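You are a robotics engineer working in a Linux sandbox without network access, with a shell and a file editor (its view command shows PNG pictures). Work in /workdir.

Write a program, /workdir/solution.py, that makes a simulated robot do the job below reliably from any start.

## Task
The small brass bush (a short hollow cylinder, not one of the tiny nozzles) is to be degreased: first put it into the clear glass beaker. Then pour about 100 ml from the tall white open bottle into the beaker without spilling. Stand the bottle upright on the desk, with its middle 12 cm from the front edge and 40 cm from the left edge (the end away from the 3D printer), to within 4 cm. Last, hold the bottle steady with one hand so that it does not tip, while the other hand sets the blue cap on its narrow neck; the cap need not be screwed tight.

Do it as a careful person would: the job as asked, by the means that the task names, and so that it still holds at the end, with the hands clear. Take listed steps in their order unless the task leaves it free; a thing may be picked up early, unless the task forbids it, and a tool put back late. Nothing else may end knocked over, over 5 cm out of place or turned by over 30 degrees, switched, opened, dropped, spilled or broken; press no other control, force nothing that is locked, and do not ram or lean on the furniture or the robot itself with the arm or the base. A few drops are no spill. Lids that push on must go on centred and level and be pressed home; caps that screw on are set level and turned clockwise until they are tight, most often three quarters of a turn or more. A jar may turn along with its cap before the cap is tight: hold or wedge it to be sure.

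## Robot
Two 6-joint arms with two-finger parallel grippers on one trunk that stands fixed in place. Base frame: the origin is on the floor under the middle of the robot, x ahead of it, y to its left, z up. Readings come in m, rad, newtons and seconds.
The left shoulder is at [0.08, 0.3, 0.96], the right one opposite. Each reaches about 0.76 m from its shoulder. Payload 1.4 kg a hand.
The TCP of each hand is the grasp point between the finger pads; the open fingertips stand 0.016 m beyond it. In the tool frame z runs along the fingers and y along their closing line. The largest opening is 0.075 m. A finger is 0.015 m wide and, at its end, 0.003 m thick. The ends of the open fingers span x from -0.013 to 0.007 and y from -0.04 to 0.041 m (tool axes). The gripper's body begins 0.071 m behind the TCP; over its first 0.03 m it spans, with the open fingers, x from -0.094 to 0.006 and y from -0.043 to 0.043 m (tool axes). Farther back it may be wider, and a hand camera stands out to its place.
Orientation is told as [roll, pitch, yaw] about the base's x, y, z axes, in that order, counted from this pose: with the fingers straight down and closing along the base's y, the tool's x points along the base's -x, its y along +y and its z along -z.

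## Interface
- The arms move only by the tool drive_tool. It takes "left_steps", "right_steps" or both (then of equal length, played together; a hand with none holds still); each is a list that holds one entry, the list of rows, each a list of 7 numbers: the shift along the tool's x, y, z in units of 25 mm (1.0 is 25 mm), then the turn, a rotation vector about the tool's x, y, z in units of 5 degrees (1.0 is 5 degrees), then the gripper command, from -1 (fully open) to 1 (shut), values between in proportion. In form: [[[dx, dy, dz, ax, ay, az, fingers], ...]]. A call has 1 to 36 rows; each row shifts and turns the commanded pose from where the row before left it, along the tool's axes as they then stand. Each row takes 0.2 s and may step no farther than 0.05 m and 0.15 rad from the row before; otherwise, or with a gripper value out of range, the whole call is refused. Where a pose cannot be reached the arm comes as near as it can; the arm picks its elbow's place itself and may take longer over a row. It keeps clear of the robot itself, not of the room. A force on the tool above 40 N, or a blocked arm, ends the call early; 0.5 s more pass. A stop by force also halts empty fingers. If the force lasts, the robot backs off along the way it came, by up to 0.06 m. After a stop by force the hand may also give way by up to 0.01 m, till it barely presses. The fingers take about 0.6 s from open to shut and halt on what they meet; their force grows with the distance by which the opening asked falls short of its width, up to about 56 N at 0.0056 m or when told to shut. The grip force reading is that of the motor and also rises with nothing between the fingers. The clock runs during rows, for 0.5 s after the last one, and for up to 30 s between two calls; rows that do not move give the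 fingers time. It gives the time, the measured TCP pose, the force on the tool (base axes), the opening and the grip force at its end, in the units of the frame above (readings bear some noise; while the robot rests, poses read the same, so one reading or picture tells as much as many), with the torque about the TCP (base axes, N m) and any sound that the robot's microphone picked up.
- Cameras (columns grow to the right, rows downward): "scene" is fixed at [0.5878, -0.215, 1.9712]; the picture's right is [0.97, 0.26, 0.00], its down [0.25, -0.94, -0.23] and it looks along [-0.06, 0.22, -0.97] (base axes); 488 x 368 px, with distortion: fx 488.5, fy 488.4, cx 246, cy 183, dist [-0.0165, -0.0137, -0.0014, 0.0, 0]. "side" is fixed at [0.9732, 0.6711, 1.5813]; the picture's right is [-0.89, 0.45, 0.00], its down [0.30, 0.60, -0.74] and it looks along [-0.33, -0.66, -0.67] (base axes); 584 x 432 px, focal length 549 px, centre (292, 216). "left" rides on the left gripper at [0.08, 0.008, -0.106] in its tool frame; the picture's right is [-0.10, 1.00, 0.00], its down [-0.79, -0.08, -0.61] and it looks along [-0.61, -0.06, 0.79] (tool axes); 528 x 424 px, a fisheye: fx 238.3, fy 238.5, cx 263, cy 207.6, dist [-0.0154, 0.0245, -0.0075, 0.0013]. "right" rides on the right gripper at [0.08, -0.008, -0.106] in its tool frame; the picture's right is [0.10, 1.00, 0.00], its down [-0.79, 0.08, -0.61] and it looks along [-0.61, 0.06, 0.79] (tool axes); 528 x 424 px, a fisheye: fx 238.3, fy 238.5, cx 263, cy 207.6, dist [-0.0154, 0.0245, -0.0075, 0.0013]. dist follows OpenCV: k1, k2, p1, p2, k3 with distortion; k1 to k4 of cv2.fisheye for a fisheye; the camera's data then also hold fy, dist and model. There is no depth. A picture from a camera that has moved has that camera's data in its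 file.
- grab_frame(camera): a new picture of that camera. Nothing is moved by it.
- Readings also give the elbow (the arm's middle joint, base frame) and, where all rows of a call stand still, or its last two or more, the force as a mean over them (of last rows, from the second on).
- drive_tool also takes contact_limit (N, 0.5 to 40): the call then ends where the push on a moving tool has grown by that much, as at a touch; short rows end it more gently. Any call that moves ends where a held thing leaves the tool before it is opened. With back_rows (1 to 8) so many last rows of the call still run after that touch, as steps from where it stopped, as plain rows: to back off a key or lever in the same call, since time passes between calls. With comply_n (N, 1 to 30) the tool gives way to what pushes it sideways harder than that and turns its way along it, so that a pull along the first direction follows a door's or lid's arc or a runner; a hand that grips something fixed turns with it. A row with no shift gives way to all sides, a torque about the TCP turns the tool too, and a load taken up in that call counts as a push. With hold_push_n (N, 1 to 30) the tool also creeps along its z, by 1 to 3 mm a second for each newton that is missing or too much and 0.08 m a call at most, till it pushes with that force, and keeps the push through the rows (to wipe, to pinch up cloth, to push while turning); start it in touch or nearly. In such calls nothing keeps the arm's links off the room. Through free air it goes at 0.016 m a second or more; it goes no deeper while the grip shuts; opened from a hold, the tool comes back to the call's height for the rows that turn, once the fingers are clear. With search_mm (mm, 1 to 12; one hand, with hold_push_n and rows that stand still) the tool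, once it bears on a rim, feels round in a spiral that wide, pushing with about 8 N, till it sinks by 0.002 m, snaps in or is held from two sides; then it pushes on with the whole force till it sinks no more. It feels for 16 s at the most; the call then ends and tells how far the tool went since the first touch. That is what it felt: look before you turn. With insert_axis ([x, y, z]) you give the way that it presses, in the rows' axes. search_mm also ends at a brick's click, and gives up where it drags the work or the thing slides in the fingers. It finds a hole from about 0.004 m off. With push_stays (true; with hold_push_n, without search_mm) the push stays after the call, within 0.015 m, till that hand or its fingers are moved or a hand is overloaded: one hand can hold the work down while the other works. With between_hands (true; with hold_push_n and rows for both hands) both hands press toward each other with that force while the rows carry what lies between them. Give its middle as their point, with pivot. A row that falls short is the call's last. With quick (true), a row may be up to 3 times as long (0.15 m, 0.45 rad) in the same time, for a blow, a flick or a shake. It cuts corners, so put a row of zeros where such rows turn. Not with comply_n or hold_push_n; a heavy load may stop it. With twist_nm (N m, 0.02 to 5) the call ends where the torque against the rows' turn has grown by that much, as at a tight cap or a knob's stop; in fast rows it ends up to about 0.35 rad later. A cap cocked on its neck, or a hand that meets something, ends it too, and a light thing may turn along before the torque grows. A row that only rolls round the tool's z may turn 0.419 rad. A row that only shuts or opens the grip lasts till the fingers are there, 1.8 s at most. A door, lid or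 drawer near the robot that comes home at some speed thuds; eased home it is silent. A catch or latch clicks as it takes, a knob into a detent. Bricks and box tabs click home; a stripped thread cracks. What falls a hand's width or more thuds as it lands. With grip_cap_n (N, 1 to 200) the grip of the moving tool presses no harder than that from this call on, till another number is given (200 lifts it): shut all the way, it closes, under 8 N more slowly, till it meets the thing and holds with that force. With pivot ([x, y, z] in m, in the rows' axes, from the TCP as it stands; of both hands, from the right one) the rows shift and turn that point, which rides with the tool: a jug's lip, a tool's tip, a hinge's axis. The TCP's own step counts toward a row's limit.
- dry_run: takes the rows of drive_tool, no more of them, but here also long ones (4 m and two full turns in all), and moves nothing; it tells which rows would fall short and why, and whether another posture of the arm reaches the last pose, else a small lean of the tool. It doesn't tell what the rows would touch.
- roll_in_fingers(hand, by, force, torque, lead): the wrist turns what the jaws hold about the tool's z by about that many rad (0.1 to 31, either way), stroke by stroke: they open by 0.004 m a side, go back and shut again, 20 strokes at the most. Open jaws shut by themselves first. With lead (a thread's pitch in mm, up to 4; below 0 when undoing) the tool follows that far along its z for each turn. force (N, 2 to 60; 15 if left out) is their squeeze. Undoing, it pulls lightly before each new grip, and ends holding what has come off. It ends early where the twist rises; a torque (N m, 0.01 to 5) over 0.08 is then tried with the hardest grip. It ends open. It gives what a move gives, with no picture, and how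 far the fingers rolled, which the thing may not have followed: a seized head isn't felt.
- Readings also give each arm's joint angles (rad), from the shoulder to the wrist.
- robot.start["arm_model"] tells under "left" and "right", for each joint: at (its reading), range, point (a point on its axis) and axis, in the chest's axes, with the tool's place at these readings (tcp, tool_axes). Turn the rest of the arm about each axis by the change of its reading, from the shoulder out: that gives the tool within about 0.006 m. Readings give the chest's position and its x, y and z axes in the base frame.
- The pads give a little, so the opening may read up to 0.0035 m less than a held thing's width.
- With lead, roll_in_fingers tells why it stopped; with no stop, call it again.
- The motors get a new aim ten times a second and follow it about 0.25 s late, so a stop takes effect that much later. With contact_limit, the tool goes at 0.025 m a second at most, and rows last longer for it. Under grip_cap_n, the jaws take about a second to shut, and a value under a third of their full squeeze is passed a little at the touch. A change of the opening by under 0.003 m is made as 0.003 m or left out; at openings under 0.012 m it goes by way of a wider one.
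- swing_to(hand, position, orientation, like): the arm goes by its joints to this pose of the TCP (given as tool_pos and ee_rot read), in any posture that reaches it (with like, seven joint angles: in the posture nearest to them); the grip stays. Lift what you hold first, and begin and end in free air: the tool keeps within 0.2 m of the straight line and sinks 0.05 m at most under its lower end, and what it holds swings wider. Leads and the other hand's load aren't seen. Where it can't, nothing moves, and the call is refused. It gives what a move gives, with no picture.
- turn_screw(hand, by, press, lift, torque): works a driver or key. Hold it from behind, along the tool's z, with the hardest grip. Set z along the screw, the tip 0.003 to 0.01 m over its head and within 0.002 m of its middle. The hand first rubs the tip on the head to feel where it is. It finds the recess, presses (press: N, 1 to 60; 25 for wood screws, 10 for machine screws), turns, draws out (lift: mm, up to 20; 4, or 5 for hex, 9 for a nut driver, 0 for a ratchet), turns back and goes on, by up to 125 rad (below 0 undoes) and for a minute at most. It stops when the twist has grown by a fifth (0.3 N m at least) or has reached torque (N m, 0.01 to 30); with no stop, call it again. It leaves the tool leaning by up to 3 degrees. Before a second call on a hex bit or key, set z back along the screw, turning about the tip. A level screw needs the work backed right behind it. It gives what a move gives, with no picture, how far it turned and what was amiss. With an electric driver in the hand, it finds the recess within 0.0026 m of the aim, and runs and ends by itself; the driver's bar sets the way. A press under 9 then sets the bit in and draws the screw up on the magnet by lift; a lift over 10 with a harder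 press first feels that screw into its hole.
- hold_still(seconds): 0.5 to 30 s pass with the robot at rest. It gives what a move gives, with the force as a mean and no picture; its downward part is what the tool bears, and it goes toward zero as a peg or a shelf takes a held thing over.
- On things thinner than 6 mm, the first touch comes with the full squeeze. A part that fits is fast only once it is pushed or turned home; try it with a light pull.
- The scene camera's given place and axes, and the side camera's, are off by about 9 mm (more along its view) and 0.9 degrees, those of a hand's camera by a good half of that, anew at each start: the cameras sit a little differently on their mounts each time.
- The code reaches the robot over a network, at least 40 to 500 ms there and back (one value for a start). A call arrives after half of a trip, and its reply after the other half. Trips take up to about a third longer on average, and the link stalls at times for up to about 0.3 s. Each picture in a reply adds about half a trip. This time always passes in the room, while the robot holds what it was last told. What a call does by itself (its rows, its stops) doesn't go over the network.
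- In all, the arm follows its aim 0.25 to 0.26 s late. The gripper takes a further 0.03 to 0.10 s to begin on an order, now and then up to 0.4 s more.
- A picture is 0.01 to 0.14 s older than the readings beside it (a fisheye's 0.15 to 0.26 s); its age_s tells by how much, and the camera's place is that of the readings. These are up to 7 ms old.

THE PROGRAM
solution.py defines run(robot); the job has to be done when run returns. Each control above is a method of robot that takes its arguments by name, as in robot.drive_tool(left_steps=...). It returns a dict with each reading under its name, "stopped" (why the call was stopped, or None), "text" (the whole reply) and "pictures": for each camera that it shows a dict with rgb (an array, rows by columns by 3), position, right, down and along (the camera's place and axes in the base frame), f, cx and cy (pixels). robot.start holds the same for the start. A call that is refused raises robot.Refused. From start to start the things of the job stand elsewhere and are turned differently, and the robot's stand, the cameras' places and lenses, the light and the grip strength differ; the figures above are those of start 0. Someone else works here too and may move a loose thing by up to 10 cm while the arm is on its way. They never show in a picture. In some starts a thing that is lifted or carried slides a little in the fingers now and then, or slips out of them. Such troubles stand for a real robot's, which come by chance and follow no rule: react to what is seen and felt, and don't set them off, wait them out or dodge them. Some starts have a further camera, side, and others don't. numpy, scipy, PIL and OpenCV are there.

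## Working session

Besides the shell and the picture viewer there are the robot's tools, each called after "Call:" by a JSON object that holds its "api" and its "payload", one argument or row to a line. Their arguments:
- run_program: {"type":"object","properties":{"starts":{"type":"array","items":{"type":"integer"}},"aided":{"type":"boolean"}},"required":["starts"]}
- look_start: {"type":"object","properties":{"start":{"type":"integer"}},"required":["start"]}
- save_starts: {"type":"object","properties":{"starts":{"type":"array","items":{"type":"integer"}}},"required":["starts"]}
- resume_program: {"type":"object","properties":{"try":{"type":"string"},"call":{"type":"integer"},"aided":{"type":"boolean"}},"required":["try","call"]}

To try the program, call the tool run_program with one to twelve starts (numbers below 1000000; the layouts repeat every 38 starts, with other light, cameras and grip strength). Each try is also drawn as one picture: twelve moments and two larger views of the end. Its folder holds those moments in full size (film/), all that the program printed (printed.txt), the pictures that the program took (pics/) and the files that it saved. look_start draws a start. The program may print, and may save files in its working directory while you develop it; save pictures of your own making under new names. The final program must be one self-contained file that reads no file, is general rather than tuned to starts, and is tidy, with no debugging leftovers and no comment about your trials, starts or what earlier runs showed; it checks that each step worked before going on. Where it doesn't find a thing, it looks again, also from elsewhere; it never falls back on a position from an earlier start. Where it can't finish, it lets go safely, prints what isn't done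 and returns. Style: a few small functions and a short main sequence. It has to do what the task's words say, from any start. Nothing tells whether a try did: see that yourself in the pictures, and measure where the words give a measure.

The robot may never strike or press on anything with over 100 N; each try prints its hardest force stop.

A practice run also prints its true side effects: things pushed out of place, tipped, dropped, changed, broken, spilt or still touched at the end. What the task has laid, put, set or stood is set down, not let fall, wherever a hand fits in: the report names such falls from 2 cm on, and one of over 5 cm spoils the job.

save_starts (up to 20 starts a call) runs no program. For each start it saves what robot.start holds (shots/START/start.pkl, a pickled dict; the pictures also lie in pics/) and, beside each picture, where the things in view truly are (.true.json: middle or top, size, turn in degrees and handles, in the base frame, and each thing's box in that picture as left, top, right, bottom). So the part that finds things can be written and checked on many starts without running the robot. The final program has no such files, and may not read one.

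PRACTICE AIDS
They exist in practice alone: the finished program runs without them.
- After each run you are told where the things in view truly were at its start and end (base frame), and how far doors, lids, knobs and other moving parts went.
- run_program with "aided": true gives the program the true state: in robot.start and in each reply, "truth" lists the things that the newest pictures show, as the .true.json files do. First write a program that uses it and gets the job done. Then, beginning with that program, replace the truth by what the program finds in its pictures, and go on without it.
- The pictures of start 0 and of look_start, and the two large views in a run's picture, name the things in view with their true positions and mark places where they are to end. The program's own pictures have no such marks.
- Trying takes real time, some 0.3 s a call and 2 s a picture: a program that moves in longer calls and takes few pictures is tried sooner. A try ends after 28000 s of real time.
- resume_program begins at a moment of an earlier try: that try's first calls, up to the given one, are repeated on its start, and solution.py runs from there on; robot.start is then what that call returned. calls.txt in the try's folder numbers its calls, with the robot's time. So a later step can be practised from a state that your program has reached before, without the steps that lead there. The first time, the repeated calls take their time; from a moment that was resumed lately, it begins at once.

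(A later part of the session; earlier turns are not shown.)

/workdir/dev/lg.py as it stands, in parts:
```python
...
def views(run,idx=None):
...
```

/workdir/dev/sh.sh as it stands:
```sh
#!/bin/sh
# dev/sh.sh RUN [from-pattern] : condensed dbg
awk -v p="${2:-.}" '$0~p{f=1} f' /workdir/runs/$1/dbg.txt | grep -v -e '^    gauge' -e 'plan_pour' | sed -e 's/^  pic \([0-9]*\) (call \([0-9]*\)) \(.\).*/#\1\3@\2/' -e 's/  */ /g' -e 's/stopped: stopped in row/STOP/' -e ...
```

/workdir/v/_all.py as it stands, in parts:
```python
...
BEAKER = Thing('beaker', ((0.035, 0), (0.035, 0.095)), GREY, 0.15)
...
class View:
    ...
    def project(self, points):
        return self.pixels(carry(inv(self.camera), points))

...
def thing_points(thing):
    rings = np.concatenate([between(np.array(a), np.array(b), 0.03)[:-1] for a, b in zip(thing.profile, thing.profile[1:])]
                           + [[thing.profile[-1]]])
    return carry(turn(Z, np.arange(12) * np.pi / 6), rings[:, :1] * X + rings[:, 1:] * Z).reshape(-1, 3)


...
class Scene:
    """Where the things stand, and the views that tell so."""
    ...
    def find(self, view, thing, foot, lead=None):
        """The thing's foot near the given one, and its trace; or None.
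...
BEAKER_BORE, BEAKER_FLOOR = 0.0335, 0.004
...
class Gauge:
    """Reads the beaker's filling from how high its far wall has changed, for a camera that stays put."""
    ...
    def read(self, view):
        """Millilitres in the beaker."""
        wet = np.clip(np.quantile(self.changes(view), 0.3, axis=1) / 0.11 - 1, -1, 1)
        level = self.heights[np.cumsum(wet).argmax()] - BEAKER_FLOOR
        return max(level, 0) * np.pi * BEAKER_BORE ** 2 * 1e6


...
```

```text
truly, at the end (base frame, m): brass bush middle [0.654, 0.038, 0.762], turned 94.0 degrees; lab beaker middle [0.646, 0.036, 0.797], turned 45.0 degrees; alcohol bottle middle [0.517, -0.05, 0.827], turned 89.0 degrees; black desk top top [0.7, -0.03, 0.75], turned -90.0 degrees; alcohol bottle cap middle [0.517, -0.05, 0.903], turned -149.0 degrees; sticky note middle [0.462, -0.234, 0.754], its own corners [[0.421, -0.2, 0.753], [0.427, -0.275, 0.753], [0.502, -0.269, 0.754], [0.496, -0.194, 0.754]], 100% lying open; sticky note pad middle [0.461, -0.235, 0.751], turned -85.0 degrees; spray cap middle [0.456, -0.478, 0.764], turned -90.0 degrees; spray button middle [0.628, -0.34, 0.858], slid to -0.0 (shut 0.0, open 0.004); rubber grommet middle [0.53, 0.473, 0.753], turned 0.0 degrees; pennant key tag middle [0.558, 0.258, 0.753], turned -137.0 degrees; print head lead middle [0.666, -0.459, 1.046]; spray bottle middle [0.628, -0.34, 0.798], turned -142.0 degrees; print head middle [0.638, -0.528, 0.925], slid to 0.0 (shut 0.0, open 0.17); printed test tower middle [0.686, -0.288, 0.871], turned -82.0 degrees
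truly, parts that move: spray button slides from 0 (shut) to 4 (open) mm: -0 at the start, -0 to -0 on the way, -0 at the end; head end stop slides from 0 (shut) to 2 (open) mm: -0 at the start, -0 to -0 on the way, -0 at the end; print head slides from 0 (shut) to 170 (open) mm: 0 at the start, 0 to 0 on the way, 0 at the end; gantry end stop slides from 0 (shut) to 2 (open) mm: -0 at the start, -0 to -0 on the way, -0 at the end; right box flap turns from 0 (shut) to 255 (open) degrees: 246 at the start, 246 to 246 on the way, 246 at the end; printer gantry slides from 0 (shut) to 200 (open) mm: -0 at the start, -0 to -0 on the way, -0 at the end; printer power switch turns from -12 (shut) to 12 (open) degrees: -12 at the start, -12 to -12 on the way, -12 at the end
Poured about 98 ml.
Setback: the bottle is not reached.
Setback: the bottle is not reached.
The job is done.

start 129: the program ran to its end; ended at 107 s after 60 calls; force stops 0; side effects: none; picture: runs/021_start129/film.png
truly, at the start (base frame, m): brass bush middle [0.757, 0.225, 0.758], turned -169.0 degrees; lab beaker middle [0.56, 0.126, 0.797], turned 123.0 degrees; alcohol bottle middle [0.529, -0.05, 0.827], turned -142.0 degrees; black desk top top [0.7, -0.03, 0.75], turned -90.0 degrees; alcohol bottle cap middle [0.512, 0.03, 0.758], turned -90.0 degrees; sticky note middle [0.462, -0.234, 0.754], its own corners [[0.421, -0.2, 0.753], [0.427, -0.275, 0.753], [0.502, -0.269, 0.754], [0.496, -0.194, 0.754]], 100% lying open; sticky note pad middle [0.461, -0.235, 0.751], turned -85.0 degrees; pennant key tag middle [0.558, 0.258, 0.753], turned -137.0 degrees; spray cap middle [0.456, -0.478, 0.764], turned -90.0 degrees; spray button middle [0.628, -0.34, 0.858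], slid to -0.0 (shut 0.0, open 0.004); spray bottle middle [0.628, -0.34, 0.798], turned -142.0 degrees; rubber grommet middle [0.53, 0.473, 0.753], turned 0.0 degrees; pencil middle [0.627, -0.274, 0.754], turned -108.0 degrees; printed test tower middle [0.686, -0.288, 0.871], turned -82.0 degrees; pennant key tag middle [0.65, 0.237, 0.753], turned -142.0 degrees; head end stop middle [0.655, -0.481, 0.942], slid to -0.0 (shut 0.0, open 0.002)
truly, at the end (base frame, m): brass bush middle [0.818, 0.152, 0.758], turned -172.0 degrees; lab beaker middle [0.56, 0.126, 0.797], turned 123.0 degrees; alcohol bottle middle [0.529, -0.05, 0.827], turned -142.0 degrees; black desk top top [0.7, -0.03, 0.75], turned -90.0 degrees; alcohol bottle cap middle [0.512, 0.03, 0.758], turned -90.0 degrees; sticky note middle [0.462, -0.234, 0.754], its own corners [[0.421, -0.2, 0.753], [0.427, -0.275, 0.753], [0.502, -0.269, 0.754], [0.496, -0.194, 0.754]], 100% lying open; sticky note pad middle [0.461, -0.235, 0.751], turned -85.0 degrees; spray cap middle [0.456, -0.478, 0.764], turned -90.0 degrees; spray button middle [0.628, -0.34, 0.858], slid to -0.0 (shut 0.0, open 0.004); rubber grommet middle [0.53, 0.473, 0.753], turned 0.0 degrees; pennant key tag middle [0.558, 0.258, 0.753], turned -137.0 degrees; print head lead middle [0.666, -0.459, 1.046]; spray bottle middle [0.628, -0.34, 0.798], turned -142.0 degrees; print head middle [0.638, -0.528, 0.925], slid to 0.0 (shut 0.0, open 0.17)
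truly, parts that move: spray button slides from 0 (shut) to 4 (open) mm: -0 at the start, -0 to -0 on the way, -0 at the end; head end stop slides from 0 (shut) to 2 (open) mm: -0 at the start, -0 to -0 on the way, -0 at the end; print head slides from 0 (shut) to 170 (open) mm: 0 at the start, 0 to 0 on the way, 0 at the end; gantry end stop slides from 0 (shut) to 2 (open) mm: -0 at the start, -0 to -0 on the way, -0 at the end; right box flap turns from 0 (shut) to 255 (open) degrees: 246 at the start, 246 to 246 on the way, 246 at the end
Setback: the brass bush is not reached.
Setback: the brass bush is not where it was.
Stopped: the bush is out of reach. Not done: put the bush into the beaker; pour 100 ml into the beaker; stand the bottle at its place; set the cap on the bottle.

start 131: the program ran to its end; ended at 496 s after 339 calls; force stops 0; side effects: none; picture: runs/021_start131/film.png
truly, at the start (base frame, m): brass bush middle [0.768, 0.221, 0.758], turned 52.0 degrees; lab beaker middle [0.55, 0.172, 0.797], turned -43.0 degrees; alcohol bottle middle [0.332, 0.08, 0.827], turned 62.0 degrees; black desk top top [0.6, 0.02, 0.75], turned -90.0 degrees; alcohol bottle cap middle [0.445, 0.08, 0.758], turned -90.0 degrees; spray button middle [0.528, -0.29, 0.858], slid to -0.0 (shut 0.0, open 0.004); pennant key tag middle [0.458, 0.308, 0.753], turned -137.0 degrees; spray bottle middle [0.528, -0.29, 0.798], turned -142.0 degrees; spray cap middle [0.356, -0.428, 0.764], turned -90.0 degrees; sticky note middle [0.362, -0.184, 0.754], its own corners [[0.321, -0.15, 0.753], [0.327, -0.225, 0.753], [0.402, -0.219, 0.754], [0.396, -0.144, 0.754]], 100% lying open; sticky note pad middle [0.361, -0.185, 0.751], turned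 -85.0 degrees; printed test tower middle [0.586, -0.238, 0.871], turned -82.0 degrees; pencil middle [0.527, -0.224, 0.754], turned -108.0 degrees; pennant key tag middle [0.55, 0.287, 0.753], turned -142.0 degrees; head end stop middle [0.555, -0.431, 0.942], slid to -0.0 (shut 0.0, open 0.002); print head middle [0.538, -0.478, 0.925], slid to 0.0 (shut 0.0, open 0.17)
truly, at the end (base frame, m): brass bush middle [0.56, 0.188, 0.762], turned 101.0 degrees; lab beaker middle [0.549, 0.172, 0.797], turned -43.0 degrees; alcohol bottle middle [0.424, -0.008, 0.827], turned 81.0 degrees; black desk top top [0.6, 0.02, 0.75], turned -90.0 degrees; alcohol bottle cap middle [0.424, -0.008, 0.903], turned -29.0 degrees; spray cap middle [0.356, -0.428, 0.764], turned -90.0 degrees; print head lead middle [0.566, -0.409, 1.046]; spray button middle [0.528, -0.29, 0.858], slid to -0.0 (shut 0.0, open 0.004); sticky note middle [0.362, -0.184, 0.754], its own corners [[0.321, -0.15, 0.753], [0.327, -0.225, 0.753], [0.402, -0.219, 0.754], [0.396, -0.144, 0.754]], 100% lying open; sticky note pad middle [0.361, -0.185, 0.751], turned -85.0 degrees; print head middle [0.538, -0.478, 0.925], slid to 0.0 (shut 0.0, open 0.17); pennant key tag middle [0.458, 0.308, 0.753], turned -137.0 degrees; spray bottle middle [0.528, -0.29, 0.798], turned -142.0 degrees; printed test tower middle [0.586, -0.238, 0.871], turned -82.0 degrees; rubber grommet middle [0.43, 0.523, 0.753], turned 0.0 degrees; printer gantry middle [0.59, -0.508, 0.941], slid to -0.0 (shut 0.0, open 0.2)
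truly, parts that move: spray button slides from 0 (shut) to 4 (open) mm: -0 at the start, -0 to -0 on the way, -0 at the end; head end stop slides from 0 (shut) to 2 (open) mm: -0 at the start, -0 to -0 on the way, -0 at the end; print head slides from 0 (shut) to 170 (open) mm: 0 at the start, 0 to 0 on the way, 0 at the end; gantry end stop slides from 0 (shut) to 2 (open) mm: -0 at the start, -0 to -0 on the way, -0 at the end; printer gantry slides from 0 (shut) to 200 (open) mm: -0 at the start, -0 to -0 on the way, -0 at the end; right box flap turns from 0 (shut) to 255 (open) degrees: 246 at the start, 246 to 246 on the way, 246 at the end; taped box flap turns from 0 (shut) to 255 (open) degrees: 238 at the start, 238 to 238 on the way, 238 at the end
  [call 58 drive_tool stopped: stopped in row 11 (left hand): the held thing left the tool; the commanded pose is now the measured one]
Setback: the brass bush does not stay in the fingers.
Setback: the brass bush is not where it was.
Setback: the beaker is not where it was.
Poured about 107 ml.
The job is done.

start 132: the program ran to its end; ended at 440 s after 303 calls; force stops 0; side effects: none; picture: runs/021_start132/film.png
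truly, at the start (base frame, m): brass bush middle [0.684, 0.096, 0.758], turned 149.0 degrees; lab beaker middle [0.607, 0.042, 0.797], turned -126.0 degrees; alcohol bottle middle [0.389, -0.134, 0.827], turned -31.0 degrees; black desk top top [0.65, -0.13, 0.75], turned -90.0 degrees; alcohol bottle cap middle [0.523, -0.07, 0.758], turned -90.0 degrees; sticky note middle [0.412, -0.334, 0.754], its own corners [[0.371, -0.3, 0.753], [0.377, -0.375, 0.753], [0.452, -0.369, 0.754], [0.446, -0.294, 0.754]], 100% lying open; sticky note pad middle [0.411, -0.335, 0.751], turned -85.0 degrees; rubber grommet middle [0.48, 0.373, 0.753], turned 0.0 degrees; pennant key tag middle [0.508, 0.158, 0.753], turned -137.0 degrees; spray button middle [0.578, -0.44, 0.858], slid to -0.0 (shut 0.0, open 0.004); pencil middle [0.577, -0.374, 0.754], turned -108.0 degrees; spray bottle middle [0.578, -0.44, 0.798], turned -142.0 degrees; printed test tower middle [0.636, -0.388, 0.871], turned -82.0 degrees; nozzle packet middle [0.618, -0.202, 0.757], turned -140.0 degrees; pennant key tag middle [0.6, 0.137, 0.753], turned -142.0 degrees; spray cap middle [0.406, -0.578, 0.764], turned -90.0 degrees
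truly, at the end (base frame, m): brass bush middle [0.586, 0.048, 0.762], turned -17.0 degrees; lab beaker middle [0.607, 0.042, 0.797], turned -126.0 degrees; alcohol bottle middle [0.47, -0.148, 0.827], turned -41.0 degrees; black desk top top [0.65, -0.13, 0.75], turned -90.0 degrees; alcohol bottle cap middle [0.47, -0.148, 0.903], turned -143.0 degrees; sticky note middle [0.412, -0.334, 0.754], its own corners [[0.371, -0.3, 0.753], [0.377, -0.375, 0.753], [0.452, -0.369, 0.754], [0.446, -0.294, 0.754]], 100% lying open; sticky note pad middle [0.411, -0.335, 0.751], turned -85.0 degrees; rubber grommet middle [0.48, 0.373, 0.753], turned 0.0 degrees; spray button middle [0.578, -0.44, 0.858], slid to -0.0 (shut 0.0, open 0.004); spray cap middle [0.406, -0.578, 0.764], turned -90.0 degrees; taped box flap middle [0.523, 0.587, 0.878], turned to 238.0 degrees (shut 0.0, open 255.0); pennant key tag middle [0.508, 0.158, 0.753], turned -137.0 degrees; spray bottle middle [0.578, -0.44, 0.798], turned -142.0 degrees; printed test tower middle [0.636, -0.388, 0.871], turned -82.0 degrees; print head lead middle [0.616, -0.559, 1.046]; pencil middle [0.577, -0.374, 0.754], turned -108.0 degrees
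truly, parts that move: spray button slides from 0 (shut) to 4 (open) mm: -0 at the start, -0 to -0 on the way, -0 at the end; gantry end stop slides from 0 (shut) to 2 (open) mm: -0 at the start, -0 to -0 on the way, -0 at the end; head end stop slides from 0 (shut) to 2 (open) mm: -0 at the start, -0 to -0 on the way, -0 at the end; taped box flap turns from 0 (shut) to 255 (open) degrees: 238 at the start, 238 to 238 on the way, 238 at the end; right box flap turns from 0 (shut) to 255 (open) degrees: 246 at the start, 246 to 246 on the way, 246 at the end; print head slides from 0 (shut) to 170 (open) mm: 0 at the start, 0 to 0 on the way, 0 at the end; printer power switch turns from -12 (shut) to 12 (open) degrees: -12 at the start, -12 to -12 on the way, -12 at the end
  [call 100 drive_tool stopped: stopped in row 8 (right hand): the held thing left the tool; the commanded pose is now the measured one]
Setback: the bottle does not stay in the fingers.
Poured about 114 ml.
The job is done.

start 133: the program ran to its end; ended at 393 s after 285 calls; force stops 0; side effects: none; picture: runs/021_start133/film.png
truly, at the start (base frame, m): brass bush middle [0.576, -0.035, 0.758], turned 105.0 degrees; lab beaker middle [0.545, 0.075, 0.797], turned -166.0 degrees; alcohol bottle middle [0.52, -0.165, 0.827], turned -82.0 degrees; black desk top top [0.65, -0.08, 0.75], turned -90.0 degrees; alcohol bottle cap middle [0.454, -0.02, 0.758], turned -90.0 degrees; sticky note middle [0.412, -0.284, 0.754], its own corners [[0.371, -0.25, 0.753], [0.377, -0.325, 0.753], [0.452, -0.319, 0.754], [0.446, -0.244, 0.754]], 100% lying open; sticky note pad middle [0.411, -0.285, 0.751], turned -85.0 degrees; pennant key tag middle [0.508, 0.208, 0.753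], turned -137.0 degrees; rubber grommet middle [0.48, 0.423, 0.753], turned 0.0 degrees; spray button middle [0.578, -0.39, 0.858], slid to -0.0 (shut 0.0, open 0.004); spray bottle middle [0.578, -0.39, 0.798], turned -142.0 degrees; pencil middle [0.577, -0.324, 0.754], turned -108.0 degrees; printed test tower middle [0.636, -0.338, 0.871], turned -82.0 degrees; spray cap middle [0.406, -0.528, 0.764], turned -90.0 degrees; pennant key tag middle [0.6, 0.187, 0.753], turned -142.0 degrees; nozzle packet middle [0.618, -0.152, 0.757], turned -140.0 degrees
truly, at the end (base frame, m): brass bush middle [0.556, 0.065, 0.762], turned 65.0 degrees; lab beaker middle [0.544, 0.076, 0.797], turned -166.0 degrees; alcohol bottle middle [0.469, -0.097, 0.827], turned -29.0 degrees; black desk top top [0.65, -0.08, 0.75], turned -90.0 degrees; alcohol bottle cap middle [0.469, -0.097, 0.903], turned -149.0 degrees; sticky note middle [0.412, -0.284, 0.754], its own corners [[0.371, -0.25, 0.753], [0.377, -0.325, 0.753], [0.452, -0.319, 0.754], [0.446, -0.244, 0.754]], 100% lying open; sticky note pad middle [0.411, -0.285, 0.751], turned -85.0 degrees; spray cap middle [0.406, -0.528, 0.764], turned -90.0 degrees; rubber grommet middle [0.48, 0.423, 0.753], turned 0.0 degrees; spray button middle [0.578, -0.39, 0.858], slid to -0.0 (shut 0.0, open 0.004); pennant key tag middle [0.508, 0.208, 0.753], turned -137.0 degrees; print head lead middle [0.616, -0.509, 1.046]; spray bottle middle [0.578, -0.39, 0.798], turned -142.0 degrees; printed test tower middle [0.636, -0.338, 0.871], turned -82.0 degrees; pencil middle [0.577, -0.324, 0.754], turned -108.0 degrees; print head middle [0.588, -0.578, 0.925], slid to 0.0 (shut 0.0, open 0.17)
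truly, parts that move: spray button slides from 0 (shut) to 4 (open) mm: -0 at the start, -0 to -0 on the way, -0 at the end; head end stop slides from 0 (shut) to 2 (open) mm: -0 at the start, -0 to -0 on the way, -0 at the end; gantry end stop slides from 0 (shut) to 2 (open) mm: -0 at the start, -0 to -0 on the way, -0 at the end; print head slides from 0 (shut) to 170 (open) mm: 0 at the start, 0 to 0 on the way, 0 at the end; taped box flap turns from 0 (shut) to 255 (open) degrees: 238 at the start, 238 to 238 on the way, 238 at the end; right box flap turns from 0 (shut) to 255 (open) degrees: 246 at the start, 246 to 246 on the way, 246 at the end; printer power switch turns from -12 (shut) to 12 (open) degrees: -12 at the start, -12 to -12 on the way, -12 at the end; printer gantry slides from 0 (shut) to 200 (open) mm: -0 at the start, -0 to -0 on the way, -0 at the end
Poured about 104 ml.
The job is done.

start 134: the program ran to its end; ended at 455 s after 292 calls; force stops 0; side effects: none; picture: runs/021_start134/film.png
truly, at the start (base frame, m): brass bush middle [0.616, -0.02, 0.758], turned 89.0 degrees; lab beaker middle [0.491, 0.028, 0.797], turned 18.0 degrees; alcohol bottle middle [0.444, -0.118, 0.827], turned 10.0 degrees; black desk top top [0.7, -0.13, 0.75], turned -90.0 degrees; alcohol bottle cap middle [0.526, -0.07, 0.758], turned -90.0 degrees; sticky note middle [0.462, -0.334, 0.754], its own corners [[0.421, -0.3, 0.753], [0.427, -0.375, 0.753], [0.502, -0.369, 0.754], [0.496, -0.294, 0.754]], 100% lying open; sticky note pad middle [0.461, -0.335, 0.751], turned -85.0 degrees; rubber grommet middle [0.53, 0.373, 0.753], turned 0.0 degrees; pennant key tag middle [0.558, 0.158, 0.753], turned -137.0 degrees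; spray button middle [0.628, -0.44, 0.858], slid to -0.0 (shut 0.0, open 0.004); pencil middle [0.627, -0.374, 0.754], turned -108.0 degrees; spray bottle middle [0.628, -0.44, 0.798], turned -142.0 degrees; printed test tower middle [0.686, -0.388, 0.871], turned -82.0 degrees; spray cap middle [0.456, -0.578, 0.764], turned -90.0 degrees; nozzle packet middle [0.668, -0.202, 0.757], turned -140.0 degrees; pennant key tag middle [0.65, 0.137, 0.753], turned -142.0 degrees
truly, at the end (base frame, m): brass bush middle [0.5, 0.027, 0.762], turned 98.0 degrees; lab beaker middle [0.49, 0.028, 0.797], turned 18.0 degrees; alcohol bottle middle [0.518, -0.146, 0.827], turned -35.0 degrees; black desk top top [0.7, -0.13, 0.75], turned -90.0 degrees; alcohol bottle cap middle [0.518, -0.146, 0.903], turned 180.0 degrees; sticky note middle [0.462, -0.334, 0.754], its own corners [[0.421, -0.3, 0.753], [0.427, -0.375, 0.753], [0.502, -0.369, 0.754], [0.496, -0.294, 0.754]], 100% lying open; sticky note pad middle [0.461, -0.335, 0.751], turned -85.0 degrees; rubber grommet middle [0.53, 0.373, 0.753], turned 0.0 degrees; spray cap middle [0.456, -0.578, 0.764], turned -90.0 degrees; spray button middle [0.628, -0.44, 0.858], slid to -0.0 (shut 0.0, open 0.004); taped box flap middle [0.573, 0.587, 0.878], turned to 238.0 degrees (shut 0.0, open 255.0); pennant key tag middle [0.558, 0.158, 0.753], turned -137.0 degrees; spray bottle middle [0.628, -0.44, 0.798], turned -142.0 degrees
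truly, parts that move: spray button slides from 0 (shut) to 4 (open) mm: -0 at the start, -0 to -0 on the way, -0 at the end; head end stop slides from 0 (shut) to 2 (open) mm: -0 at the start, -0 to -0 on the way, -0 at the end; gantry end stop slides from 0 (shut) to 2 (open) mm: -0 at the start, -0 to -0 on the way, -0 at the end; taped box flap turns from 0 (shut) to 255 (open) degrees: 238 at the start, 238 to 238 on the way, 238 at the end; right box flap turns from 0 (shut) to 255 (open) degrees: 246 at the start, 246 to 246 on the way, 246 at the end; print head slides from 0 (shut) to 170 (open) mm: 0 at the start, 0 to 0 on the way, 0 at the end; printer power switch turns from -12 (shut) to 12 (open) degrees: -12 at the start, -12 to -12 on the way, -12 at the end
Poured about 105 ml.
The job is done.

start 135: the program ran to its end; ended at 564 s after 474 calls; force stops 0; side effects: none; picture: runs/021_start135/film.png
truly, at the start (base frame, m): brass bush middle [0.683, -0.082, 0.758], turned 59.0 degrees; lab beaker middle [0.562, 0.045, 0.797], turned -161.0 degrees; alcohol bottle middle [0.508, -0.217, 0.827], turned 36.0 degrees; black desk top top [0.65, -0.13, 0.75], turned -90.0 degrees; alcohol bottle cap middle [0.42, -0.119, 0.758], turned -90.0 degrees; sticky note middle [0.412, -0.334, 0.754], its own corners [[0.371, -0.3, 0.753], [0.377, -0.375, 0.753], [0.452, -0.369, 0.754], [0.446, -0.294, 0.754]], 100% lying open; sticky note pad middle [0.411, -0.335, 0.751], turned -85.0 degrees; rubber grommet middle [0.48, 0.373, 0.753], turned 0.0 degrees; pennant key tag middle [0.508, 0.158, 0.753], turned -137.0 degrees; spray button middle [0.578, -0.44, 0.858], slid to -0.0 (shut 0.0, open 0.004); pencil middle [0.577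, -0.374, 0.754], turned -108.0 degrees; spray bottle middle [0.578, -0.44, 0.798], turned -142.0 degrees; printed test tower middle [0.636, -0.388, 0.871], turned -82.0 degrees; nozzle packet middle [0.618, -0.202, 0.757], turned -140.0 degrees; pennant key tag middle [0.6, 0.137, 0.753], turned -142.0 degrees; spray cap middle [0.406, -0.578, 0.764], turned -90.0 degrees
truly, at the end (base frame, m): brass bush middle [0.564, 0.047, 0.762], turned 73.0 degrees; lab beaker middle [0.562, 0.045, 0.797], turned -161.0 degrees; alcohol bottle middle [0.472, -0.142, 0.827], turned 104.0 degrees; black desk top top [0.65, -0.13, 0.75], turned -90.0 degrees; alcohol bottle cap middle [0.472, -0.142, 0.903], turned -127.0 degrees; sticky note middle [0.412, -0.334, 0.754], its own corners [[0.371, -0.3, 0.753], [0.377, -0.375, 0.753], [0.452, -0.369, 0.754], [0.446, -0.294, 0.754]], 100% lying open; sticky note pad middle [0.411, -0.335, 0.751], turned -85.0 degrees; rubber grommet middle [0.48, 0.373, 0.753], turned 0.0 degrees; spray button middle [0.578, -0.44, 0.858], slid to -0.0 (shut 0.0, open 0.004); spray cap middle [0.406, -0.578, 0.764], turned -90.0 degrees; taped box flap middle [0.523, 0.587, 0.878], turned to 238.0 degrees (shut 0.0, open 255.0); pennant key tag middle [0.508, 0.158, 0.753], turned -137.0 degrees; spray bottle middle [0.578, -0.44, 0.798], turned -142.0 degrees; printed test tower middle [0.636, -0.388, 0.871], turned -82.0 degrees; pencil middle [0.577, -0.374, 0.754], turned -108.0 degrees; print head lead middle [0.616, -0.559, 1.046]
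truly, parts that move: spray button slides from 0 (shut) to 4 (open) mm: -0 at the start, -0 to -0 on the way, -0 at the end; gantry end stop slides from 0 (shut) to 2 (open) mm: -0 at the start, -0 to -0 on the way, -0 at the end; head end stop slides from 0 (shut) to 2 (open) mm: -0 at the start, -0 to -0 on the way, -0 at the end; taped box flap turns from 0 (shut) to 255 (open) degrees: 238 at the start, 238 to 238 on the way, 238 at the end; right box flap turns from 0 (shut) to 255 (open) degrees: 246 at the start, 246 to 246 on the way, 246 at the end; print head slides from 0 (shut) to 170 (open) mm: 0 at the start, 0 to 0 on the way, 0 at the end; printer gantry slides from 0 (shut) to 200 (open) mm: -0 at the start, -0 to -0 on the way, -0 at the end
Setback: the beaker is not where it was.
Poured about 102 ml.
Setback: the cap does not sink over the neck.
The job is done.

start 136: the program ran to its end; ended at 374 s after 164 calls; force stops 0; side effects: none; picture: runs/021_start136/film.png
truly, at the start (base frame, m): brass bush middle [0.567, 0.135, 0.758], turned -81.0 degrees; lab beaker middle [0.455, 0.074, 0.797], turned -148.0 degrees; alcohol bottle middle [0.405, -0.181, 0.827], turned -101.0 degrees; black desk top top [0.65, -0.08, 0.75], turned -90.0 degrees; alcohol bottle cap middle [0.42, -0.077, 0.758], turned -90.0 degrees; sticky note middle [0.412, -0.284, 0.754], its own corners [[0.371, -0.25, 0.753], [0.377, -0.325, 0.753], [0.452, -0.319, 0.754], [0.446, -0.244, 0.754]], 100% lying open; sticky note pad middle [0.411, -0.285, 0.751], turned -85.0 degrees; pennant key tag middle [0.508, 0.208, 0.753], turned -137.0 degrees; rubber grommet middle [0.48, 0.423, 0.753], turned 0.0 degrees; spray button middle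 [0.578, -0.39, 0.858], slid to -0.0 (shut 0.0, open 0.004); spray bottle middle [0.578, -0.39, 0.798], turned -142.0 degrees; pencil middle [0.577, -0.324, 0.754], turned -108.0 degrees; printed test tower middle [0.636, -0.338, 0.871], turned -82.0 degrees; spray cap middle [0.406, -0.528, 0.764], turned -90.0 degrees; pennant key tag middle [0.6, 0.187, 0.753], turned -142.0 degrees; nozzle packet middle [0.618, -0.152, 0.757], turned -140.0 degrees
truly, at the end (base frame, m): brass bush middle [0.563, 0.155, 0.758], turned -35.0 degrees; lab beaker middle [0.455, 0.074, 0.797], turned -148.0 degrees; alcohol bottle middle [0.405, -0.181, 0.827], turned -101.0 degrees; black desk top top [0.65, -0.08, 0.75], turned -90.0 degrees; alcohol bottle cap middle [0.42, -0.077, 0.758], turned -90.0 degrees; sticky note middle [0.412, -0.284, 0.754], its own corners [[0.371, -0.25, 0.753], [0.377, -0.325, 0.753], [0.452, -0.319, 0.754], [0.446, -0.244, 0.754]], 100% lying open; sticky note pad middle [0.411, -0.285, 0.751], turned -85.0 degrees; spray cap middle [0.406, -0.528, 0.764], turned -90.0 degrees; spray button middle [0.578, -0.39, 0.858], slid to -0.0 (shut 0.0, open 0.004); rubber grommet middle [0.48, 0.423, 0.753], turned 0.0 degrees; pennant key tag middle [0.508, 0.208, 0.753], turned -137.0 degrees; print head lead middle [0.616, -0.509, 1.046]; spray bottle middle [0.578, -0.39, 0.798], turned -142.0 degrees; printed test tower middle [0.636, -0.338, 0.871], turned -82.0 degrees; pencil middle [0.577, -0.324, 0.754], turned -108.0 degrees; print head middle [0.588, -0.578, 0.925], slid to 0.0 (shut 0.0, open 0.17)
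truly, parts that move: spray button slides from 0 (shut) to 4 (open) mm: -0 at the start, -0 to -0 on the way, -0 at the end; head end stop slides from 0 (shut) to 2 (open) mm: -0 at the start, -0 to -0 on the way, -0 at the end; gantry end stop slides from 0 (shut) to 2 (open) mm: -0 at the start, -0 to -0 on the way, -0 at the end; print head slides from 0 (shut) to 170 (open) mm: 0 at the start, 0 to 0 on the way, 0 at the end; taped box flap turns from 0 (shut) to 255 (open) degrees: 238 at the start, 238 to 238 on the way, 238 at the end; right box flap turns from 0 (shut) to 255 (open) degrees: 246 at the start, 246 to 246 on the way, 246 at the end
  [call 62 drive_tool stopped: stopped in row 7 (left hand): the held thing left the tool; the commanded pose is now the measured one]
Setback: the brass bush does not stay in the fingers.
Setback: the brass bush is not where it was.
Setback: the brass bush is not where it was.
Setback: the brass bush is not where it was.
Setback: the brass bush is not where it was.
Setback: the brass bush is not where it was.
Setback: the brass bush is not where it was.
Setback: the brass bush is not where it was.
Stopped: the brass bush is not where it was. Not done: put the bush into the beaker; pour 100 ml into the beaker; stand the bottle at its place; set the cap on the bottle.

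start 137: the program ran to its end; ended at 440 s after 271 calls; force stops 0; side effects: none; picture: runs/021_start137/film.png
truly, at the start (base frame, m): brass bush middle [0.674, 0.093, 0.758], turned 148.0 degrees; lab beaker middle [0.732, 0.019, 0.797], turned -84.0 degrees; alcohol bottle middle [0.495, -0.034, 0.827], turned 139.0 degrees; black desk top top [0.75, -0.08, 0.75], turned -90.0 degrees; alcohol bottle cap middle [0.592, -0.02, 0.758], turned -90.0 degrees; sticky note middle [0.512, -0.284, 0.754], its own corners [[0.471, -0.25, 0.753], [0.477, -0.325, 0.753], [0.552, -0.319, 0.754], [0.546, -0.244, 0.754]], 100% lying open; sticky note pad middle [0.511, -0.285, 0.751], turned -85.0 degrees; rubber grommet middle [0.58, 0.423, 0.753], turned 0.0 degrees; pennant key tag middle [0.608, 0.208, 0.753], turned -137.0 degrees; spray cap middle [0.506, -0.528, 0.764], turned -90.0 degrees; spray button middle [0.678, -0.39, 0.858], slid to -0.0 (shut 0.0, open 0.004); spray bottle middle [0.678, -0.39, 0.798], turned -142.0 degrees; pencil middle [0.677, -0.324, 0.754], turned -108.0 degrees; printed test tower middle [0.736, -0.338, 0.871], turned -82.0 degrees; pennant key tag middle [0.7, 0.187, 0.753], turned -142.0 degrees; nozzle packet middle [0.718, -0.152, 0.757], turned -140.0 degrees
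truly, at the end (base frame, m): brass bush middle [0.74, 0.028, 0.762], turned -33.0 degrees; lab beaker middle [0.733, 0.019, 0.797], turned -85.0 degrees; alcohol bottle middle [0.564, -0.11, 0.827], turned 168.0 degrees; black desk top top [0.75, -0.08, 0.75], turned -90.0 degrees; alcohol bottle cap middle [0.564, -0.11, 0.903], turned -42.0 degrees; sticky note middle [0.512, -0.284, 0.754], its own corners [[0.471, -0.25, 0.753], [0.477, -0.325, 0.753], [0.552, -0.319, 0.754], [0.546, -0.244, 0.754]], 100% lying open; sticky note pad middle [0.511, -0.285, 0.751], turned -85.0 degrees; spray cap middle [0.506, -0.528, 0.764], turned -90.0 degrees; rubber grommet middle [0.58, 0.423, 0.753], turned 0.0 degrees; spray button middle [0.678, -0.39, 0.858], slid to -0.0 (shut 0.0, open 0.004)
truly, parts that move: spray button slides from 0 (shut) to 4 (open) mm: -0 at the start, -0 to -0 on the way, -0 at the end; print head slides from 0 (shut) to 170 (open) mm: 0 at the start, 0 to 0 on the way, 0 at the end; gantry end stop slides from 0 (shut) to 2 (open) mm: -0 at the start, -0 to -0 on the way, -0 at the end; right box flap turns from 0 (shut) to 255 (open) degrees: 246 at the start, 246 to 246 on the way, 246 at the end; taped box flap turns from 0 (shut) to 255 (open) degrees: 238 at the start, 238 to 238 on the way, 238 at the end
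Poured about 99 ml.
The job is done.
```

```bash
cd /workdir
sh dev/sh.sh 021_start136 grasped | grep -v plan_ | head -24; echo; sh dev/sh.sh 021_start119 "bush_inside" | grep -v -e plan_bottle | cut -c1-120 | head -70
```

```text
 grasped 0.0153
 [call 62 STOP 7 (left hand): the held thing left the tool; the commanded pose is now the measured one]
SETBACK the brass bush does not stay in the fingers
 TRUE MOVE brass bush [-4 20 0] [0.563 0.155 0.758] 90
#13l@70  watch brass bush 0.91 0.26 [-6.7 20 -0.8]
 MOVED brass bush [-0.007 0.02 -0.001]
SETBACK the brass bush is not where it was
#14l@76  watch brass bush 0.96 0.18 None
SETBACK the brass bush is not where it was
#15l@82 #16l@85 #17l@88  seek brass bush left 0.8504793930828589 [0.561 0.156 0.75]
#18l@94  watch brass bush 0.96 0.19 None
SETBACK the brass bush is not where it was
#19l@100 #20l@103 #21l@106  seek brass bush left 0.8336732847984238 [0.561 0.156 0.75]
#22l@111  watch brass bush 0.97 0.13 None
SETBACK the brass bush is not where it was
#23l@117 #24l@120 #25l@123  seek brass bush left 0.8427895470188874 [0.5625 0.156 0.75]
#26l@128  watch brass bush 0.96 0.16 None
SETBACK the brass bush is not where it was
#27l@134 #28l@137 #29l@140  seek brass bush left 0.8516302970922196 [0.561 0.156 0.75]
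#30l@145  watch brass bush 0.96 0.21 None
SETBACK the brass bush is not where it was
#31l@151 #32l@154 #33l@157  seek brass bush left 0.8318508478565059 [0.561 0.156 0.75]
#34l@162  watch brass bush 0.97 0.14 None
SETBACK the brass bush is not where it was

 bush_inside 0.128
#16r@95  watch bottle 0.6 0.8 [3 2.4 -0.2]
 MOVED beaker [0.017 0.012 -0.001]
#17r@99  glance bottle 0.56 0.75 [1.2 -2.1 0.8] elbow 150.0
 at [-0.4 -0.2 -1.1]
#18r@106  glance bottle 0.48 0.7 [-0.7 0.1 0.3] elbow 141.0
 at [-0.2 -0.6 0.5]
 landed [-0.2 -0.6 0.5]
 grasped 0.0643
 true bottle est-true [2.3 -1 3] tilt 1
#19r@115  hold [1.8 0.4 -3.5] [-0.2 1.5 0.9] 0.43
 plan_watch 0.59 around 345.0 0.36 0.21 shown 1.0 1.0 False -0.45
#20l@118  watch beaker 0.86 0.76 [-10.2 -7.9 -0.7]
 [call 119 STOP 11 (right hand): the held thing left the tool; the commanded pose is now the measured one]
SETBACK the bottle does not stay in the fingers
#21l@128 #22l@131 #23l@135  seek bottle left 0.9434160204611683 [0.6145 -0.085 0.75]
#24r@143  watch bottle 0.55 0.73 [-3.4 -1 0.6]
#25r@147  glance bottle 0.52 0.74 [1.2 -0.6 -0.1] elbow 135.0
 at [-0.8 -1 -0.8]
#26r@156  glance bottle 0.56 0.7 [0.1 0.2 0.4] elbow 125.0
 at [0.3 -0.7 0.5]
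 landed [0.3 -0.7 0.5]
 grasped 0.0643
 true bottle est-true [1.6 -0.3 1.9] tilt 2
#27r@170  hold [0.4 -0.4 -1.7] [-0.1 0.8 0.5] 0.45
 plan_watch 0.6 around 0.0 0.36 0.13 shown 1.0 1.0 False -0.36
#28l@174  find beaker 0.37 0.58 [0.1 -0.13 0]
 watch beaker 0.58 0.37 None
SETBACK the beaker is not where it was
 aside -0.16 0.5 0.38 0.04 [-10 23 147 -68 -1 -0]
#29l@184 #30l@187 #31l@191  seek beaker left 0.9577875252538827 [0.5945 0.0245 0.75]
 true bottle est-true [-0.6 -3 7.1] tilt 2
#32r@198  hold [5.7 -1.5 -1.6] [0.1 -0 -0.5] 0.5
 plan_watch 0.6 around 0.0 0.36 0.13 shown 1.0 0.99 False -0.36
#33l@203  watch beaker 0.43 0.61 [-5 0.4 -2.1]
 true bottle est-true [-0.2 -1.6 4.3] tilt 58
#34r@212  hold [2.2 0.7 -0.9] [0.1 2.6 -0.4] 0.44
#35l@217  find beaker 0.42 0.56 [-0.08 0.007 0]
 beaker 0.42 0.58 [-2.2 -0.2 -1.6]
#36l@219 #37l@221 #38l@223 #39l@225 #40l@227 #41l@229 #42l@231 #43l@233 #44l@235  pour 77.5 true 77.4 ml 0.0 rate 0.0 t 
#45l@237  pour 80.0 true 79.9 ml 0.0 rate 0.0 t 409.6 [-0.4 -1.3 -4.1]
#46l@239  pour 82.5 true 82.4 ml 0.0 rate 0.0 t 411.1 [-1.5 -0.7 -3.5]
#47l@241  pour 85.0 true 84.9 ml 14.1 rate 8.3 t 412.8 [-0.9 0.3 -1.7]
#48l@243  pour 86.5 true 86.6 ml 26.4 rate 8.2 t 414.3 [1.4 0.9 -0.5]
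#49l@245  pour 88.0 true 88.0 ml 31.7 rate 3.8 t 415.7 [0 -1.5 -0.7]
#50l@247  pour 89.5 true 90.0 ml 53.8 rate 14.7 t 417.2 [0.5 0.1 -1.8]
#51l@249  pour 90.5 true 90.6 ml 62.6 rate 5.9 t 418.7 [0.7 0.1 0.8]
#52l@251  pour 91.9 true 92.2 ml 70.5 rate 5.7 t 420.1 [0.6 -1.4 0.3]
#53l@253  pour 93.0 true 93.4 ml 79.3 rate 5.5 t 421.7 [1.8 0.6 0.3]
#54l@255  pour 93.8 true 93.9 ml 93.4 rate 9.4 t 423.2 [1.8 0.6 1.4]
#55l@258  poured 84.61565653178762
#56l@260  pour 92.7 true 92.7 ml 87.3 rate 0.6 t 429.8 [3.1 -1.3 2.9]
#57l@262  pour 93.6 true 93.8 ml 91.7 rate 2.9 t 431.3 [0.9 -0.8 -1.4]
#58l@264  pour 94.0 true 94.4 ml 94.3 rate 1.8 t 432.8 [0.8 0.2 2.2]
#59l@266  pour 94.4 true 94.3 ml 97.0 rate 1.8 t 434.3 [2.3 1.4 3.1]
#60l@268  pour 94.7 true 95.0 ml 118.1 rate 14.1 t 435.8 [1.3 -1 0.7]
#61l@271  poured 135.73761568640927
TROUBLE the beaker does not hold the wanted amount
 aside -0.16 0.5 0.38 0.04 [-11 23 148 -72 -2 1]
 true bottle est-true [-1.7 -1.7 11] tilt 3
#62r@287  hold [4.7 -1 3.4] [0.1 -0 -0.7] 0.32
 above [2 0.5 6.8]
 land [2.4 1.4 1.4] elbow 116.0
 land [2 1.4 1.5]
 down [2 1.4 6.5]
 opened [0.8 0.3 2.3]
```

```bash
cd /workdir; cat dev/t4.py | head -40; cat dev/pours.py | head -20; for d in runs/018* runs/021*; do echo $d $(grep "  pour " $d/dbg.txt | awk '{printf "%s:%d ",$4,$6}') $(grep poured $d/dbg.txt | awk '{printf "=%d ",$2}'); done | sed 's/runs.0//;s/_start/_/' | cut -c1-200
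```

```text
from pours import *
rows=[]
for run in sys.argv[1:]:
    V,foot=pour_views(run); G=Gauge(V[0],foot)
    C=np.array([G.changes(v) for v in V[1:]]); ml=[G.read(v) for v in V[1:]]
    print(run,' '.join('%.0f:%.0f'%(v.ang,m) for v,m in zip(V[1:],ml)))
    im=cv2.cvtColor(cv2.resize(np.uint8(np.clip(C[:,::-1].transpose(1,0,2).reshape(C.shape[1],-1)*800,0,255)),(1500,180),interpolation=cv2.INTER_AREA),cv2.COLOR_GRAY2BGR)
    for i,m in enumerate(ml):
        y=int(180*(1-(m/3526+.015)/.086)); cv2.line(im,(int(i*1500/len(ml)),y),(int((i+.4)*1500/len(ml)),y),(0,0,255))
    rows.append(im)
cv2.imwrite('v/a.png',np.vstack(rows))
from lg import *
import re
def pour_views(run):
    L=open(f'runs/{run}/dbg.txt').read().split('\n'); idx=[]; ang=[]; cur=None
    for l in L:
        m=re.match(r'  pic (\d+)',l)
        if m: cur=int(m[1])
        m=re.match(r'  pour ([\d.]+) true ([\d.]+)',l)
        if m: idx.append(cur); ang.append(float(m[2]))
        if l.startswith('  poured') and cur not in idx: idx.append(cur); ang.append(0)
    idx=[idx[0]-1]+idx; V=views(run,idx); V[0].ang=55
    for v,a in zip(V[1:],ang): v.ang=a
    foot=place(measure([V[0]],BEAKER,shift(V[0].state['spots']['beaker']),0.002)[0])
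    return V,foot
if __name__=='__main__':
    rows=[]
    for run in sys.argv[1:]:
        V,foot=pour_views(run); G=Gauge(V[0],foot); e=sample(V[0].logs,G.pixels)
        D=np.array([sample(v.logs,G.pixels)-e for v in V[1:]])
        cols=[]
18_40 76.0:0 78.2:0 80.5:0 82.9:0 85.5:23 87.1:45 88.3:59 89.3:74 89.9:89 =92
18_45 75.9:0 78.2:0 80.2:0 83.0:9 84.7:22 86.1:40 87.6:63 88.7:76 89.4:94 =105
18_47
18_48 76.4:0 78.7:0 81.3:0 84.0:0 86.1:24 87.9:43 89.4:64 89.9:81 90.6:91 =99
18_63 76.2:0 78.8:0 81.5:0 84.1:15 85.6:32 87.0:50 88.4:67 89.7:89 =98
18_68 76.4:0 79.1:0 81.4:0 84.0:12 85.7:39 87.1:56 88.5:70 89.3:85 90.2:101 =111
18_73
18_92 76.1:0 78.3:0 80.8:0 83.5:0 85.8:0 88.1:7 89.9:32 91.8:52 93.2:75 93.6:92 =99
21_118 76.3:0 78.6:0 80.8:0 83.7:16 85.0:35 86.9:56 88.1:76 88.9:90 90.1:101 =113
21_119 77.4:0 79.9:0 82.4:0 84.9:14 86.6:26 88.0:31 90.0:53 90.6:62 92.2:70 93.4:79 93.9:93 92.7:87 93.8:91 94.4:94 94.3:97 95.0:118 =84 =135
21_122 75.8:0 78.3:0 80.7:0 83.2:18 84.7:34 86.3:53 87.7:74 88.1:89 87.1:84 88.4:97 =84 =104
21_126 76.5:0 79.0:0 81.7:0 84.1:0 86.5:0 89.1:19 90.5:44 91.1:60 92.3:69 93.7:87 =97
21_129
21_131 76.3:0 78.7:0 81.0:0 83.3:0 86.1:13 87.6:39 88.5:53 89.9:67 90.7:83 91.8:96 =106
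21_132 76.4:0 78.5:0 81.4:0 83.6:6 85.3:26 86.7:42 88.3:58 89.8:74 90.9:88 90.6:99 =113
21_133 76.1:0 78.9:0 81.4:0 84.0:14 85.9:34 87.2:53 88.3:67 89.3:81 89.3:97 =104
21_134 76.3:0 78.8:0 81.5:0 83.7:20 85.4:35 86.8:56 88.1:74 88.3:87 88.4:95 =104
21_135 76.5:0 78.7:0 81.1:0 83.7:18 85.6:33 86.8:55 87.8:73 88.2:80 88.7:101 =102
21_136
21_137 76.4:0 79.3:0 81.6:0 83.8:7 86.0:22 87.2:39 88.7:57 90.2:75 90.6:91 =98
```

```bash
cd /workdir; cat > dev/t28.py <<'E'
# beaker crops during the pour: RUN i,j,k (first = empty); picture and change, with gauge levels 0/100 ml drawn
from lg import *
rows=[]
for a in sys.argv[1:]:
    run,idx=a.split(':'); V=views(run,[int(x) for x in idx.split(',')]); foot=Scene([V[0].arm,V[0].other]).find(V[0],BEAKER,V[0].state['spots']['beaker'])[0]; Gg=Gauge(V[0],foot)
    c=V[0].project(foot[None]+Z*.04)[0]; w=int(np.ptp(V[0].project(foot+thing_points(BEAKER)),axis=0).max()*1.2); ims=[]
    crop=lambda im:cv2.resize(cv2.getRectSubPix(np.float32(im),(w,w),[float(c[0]),float(c[1])]),(260,260),interpolation=cv2.INTER_CUBIC)
    for v in V:
        im=np.uint8(255*(crop(v.rgb).clip(0,255)/255)**.6)[...,::-1].copy(); d=np.uint8((128+400*crop(v.logs-V[0].logs)).clip(0,255))[...,::-1].copy()
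        for ml,col in ((0,(0,255,0)),(100,(0,0,255))):
            k=np.argmin(abs(Gg.heights-BEAKER_FLOOR-ml/3526)); 
            for u in Gg.wall[k,::4]: cv2.circle(d,np.round((u-c+w/2)*260/w-.5).astype(int).tolist(),1,col,-1)
        t=np.vstack([im[::-1,::-1],d[::-1,::-1]]); cv2.putText(t,'%d:%.0f'%(v.i,Gg.read(v)),(4,16),0,.6,(0,255,255),2); ims.append(t)
    rows.append(np.hstack(ims))
cv2.imwrite('v/a.png',np.vstack(rows))
E
python3 dev/t28.py 021_start119:35,48,52,55,59,61
```

```text
(no output)
```

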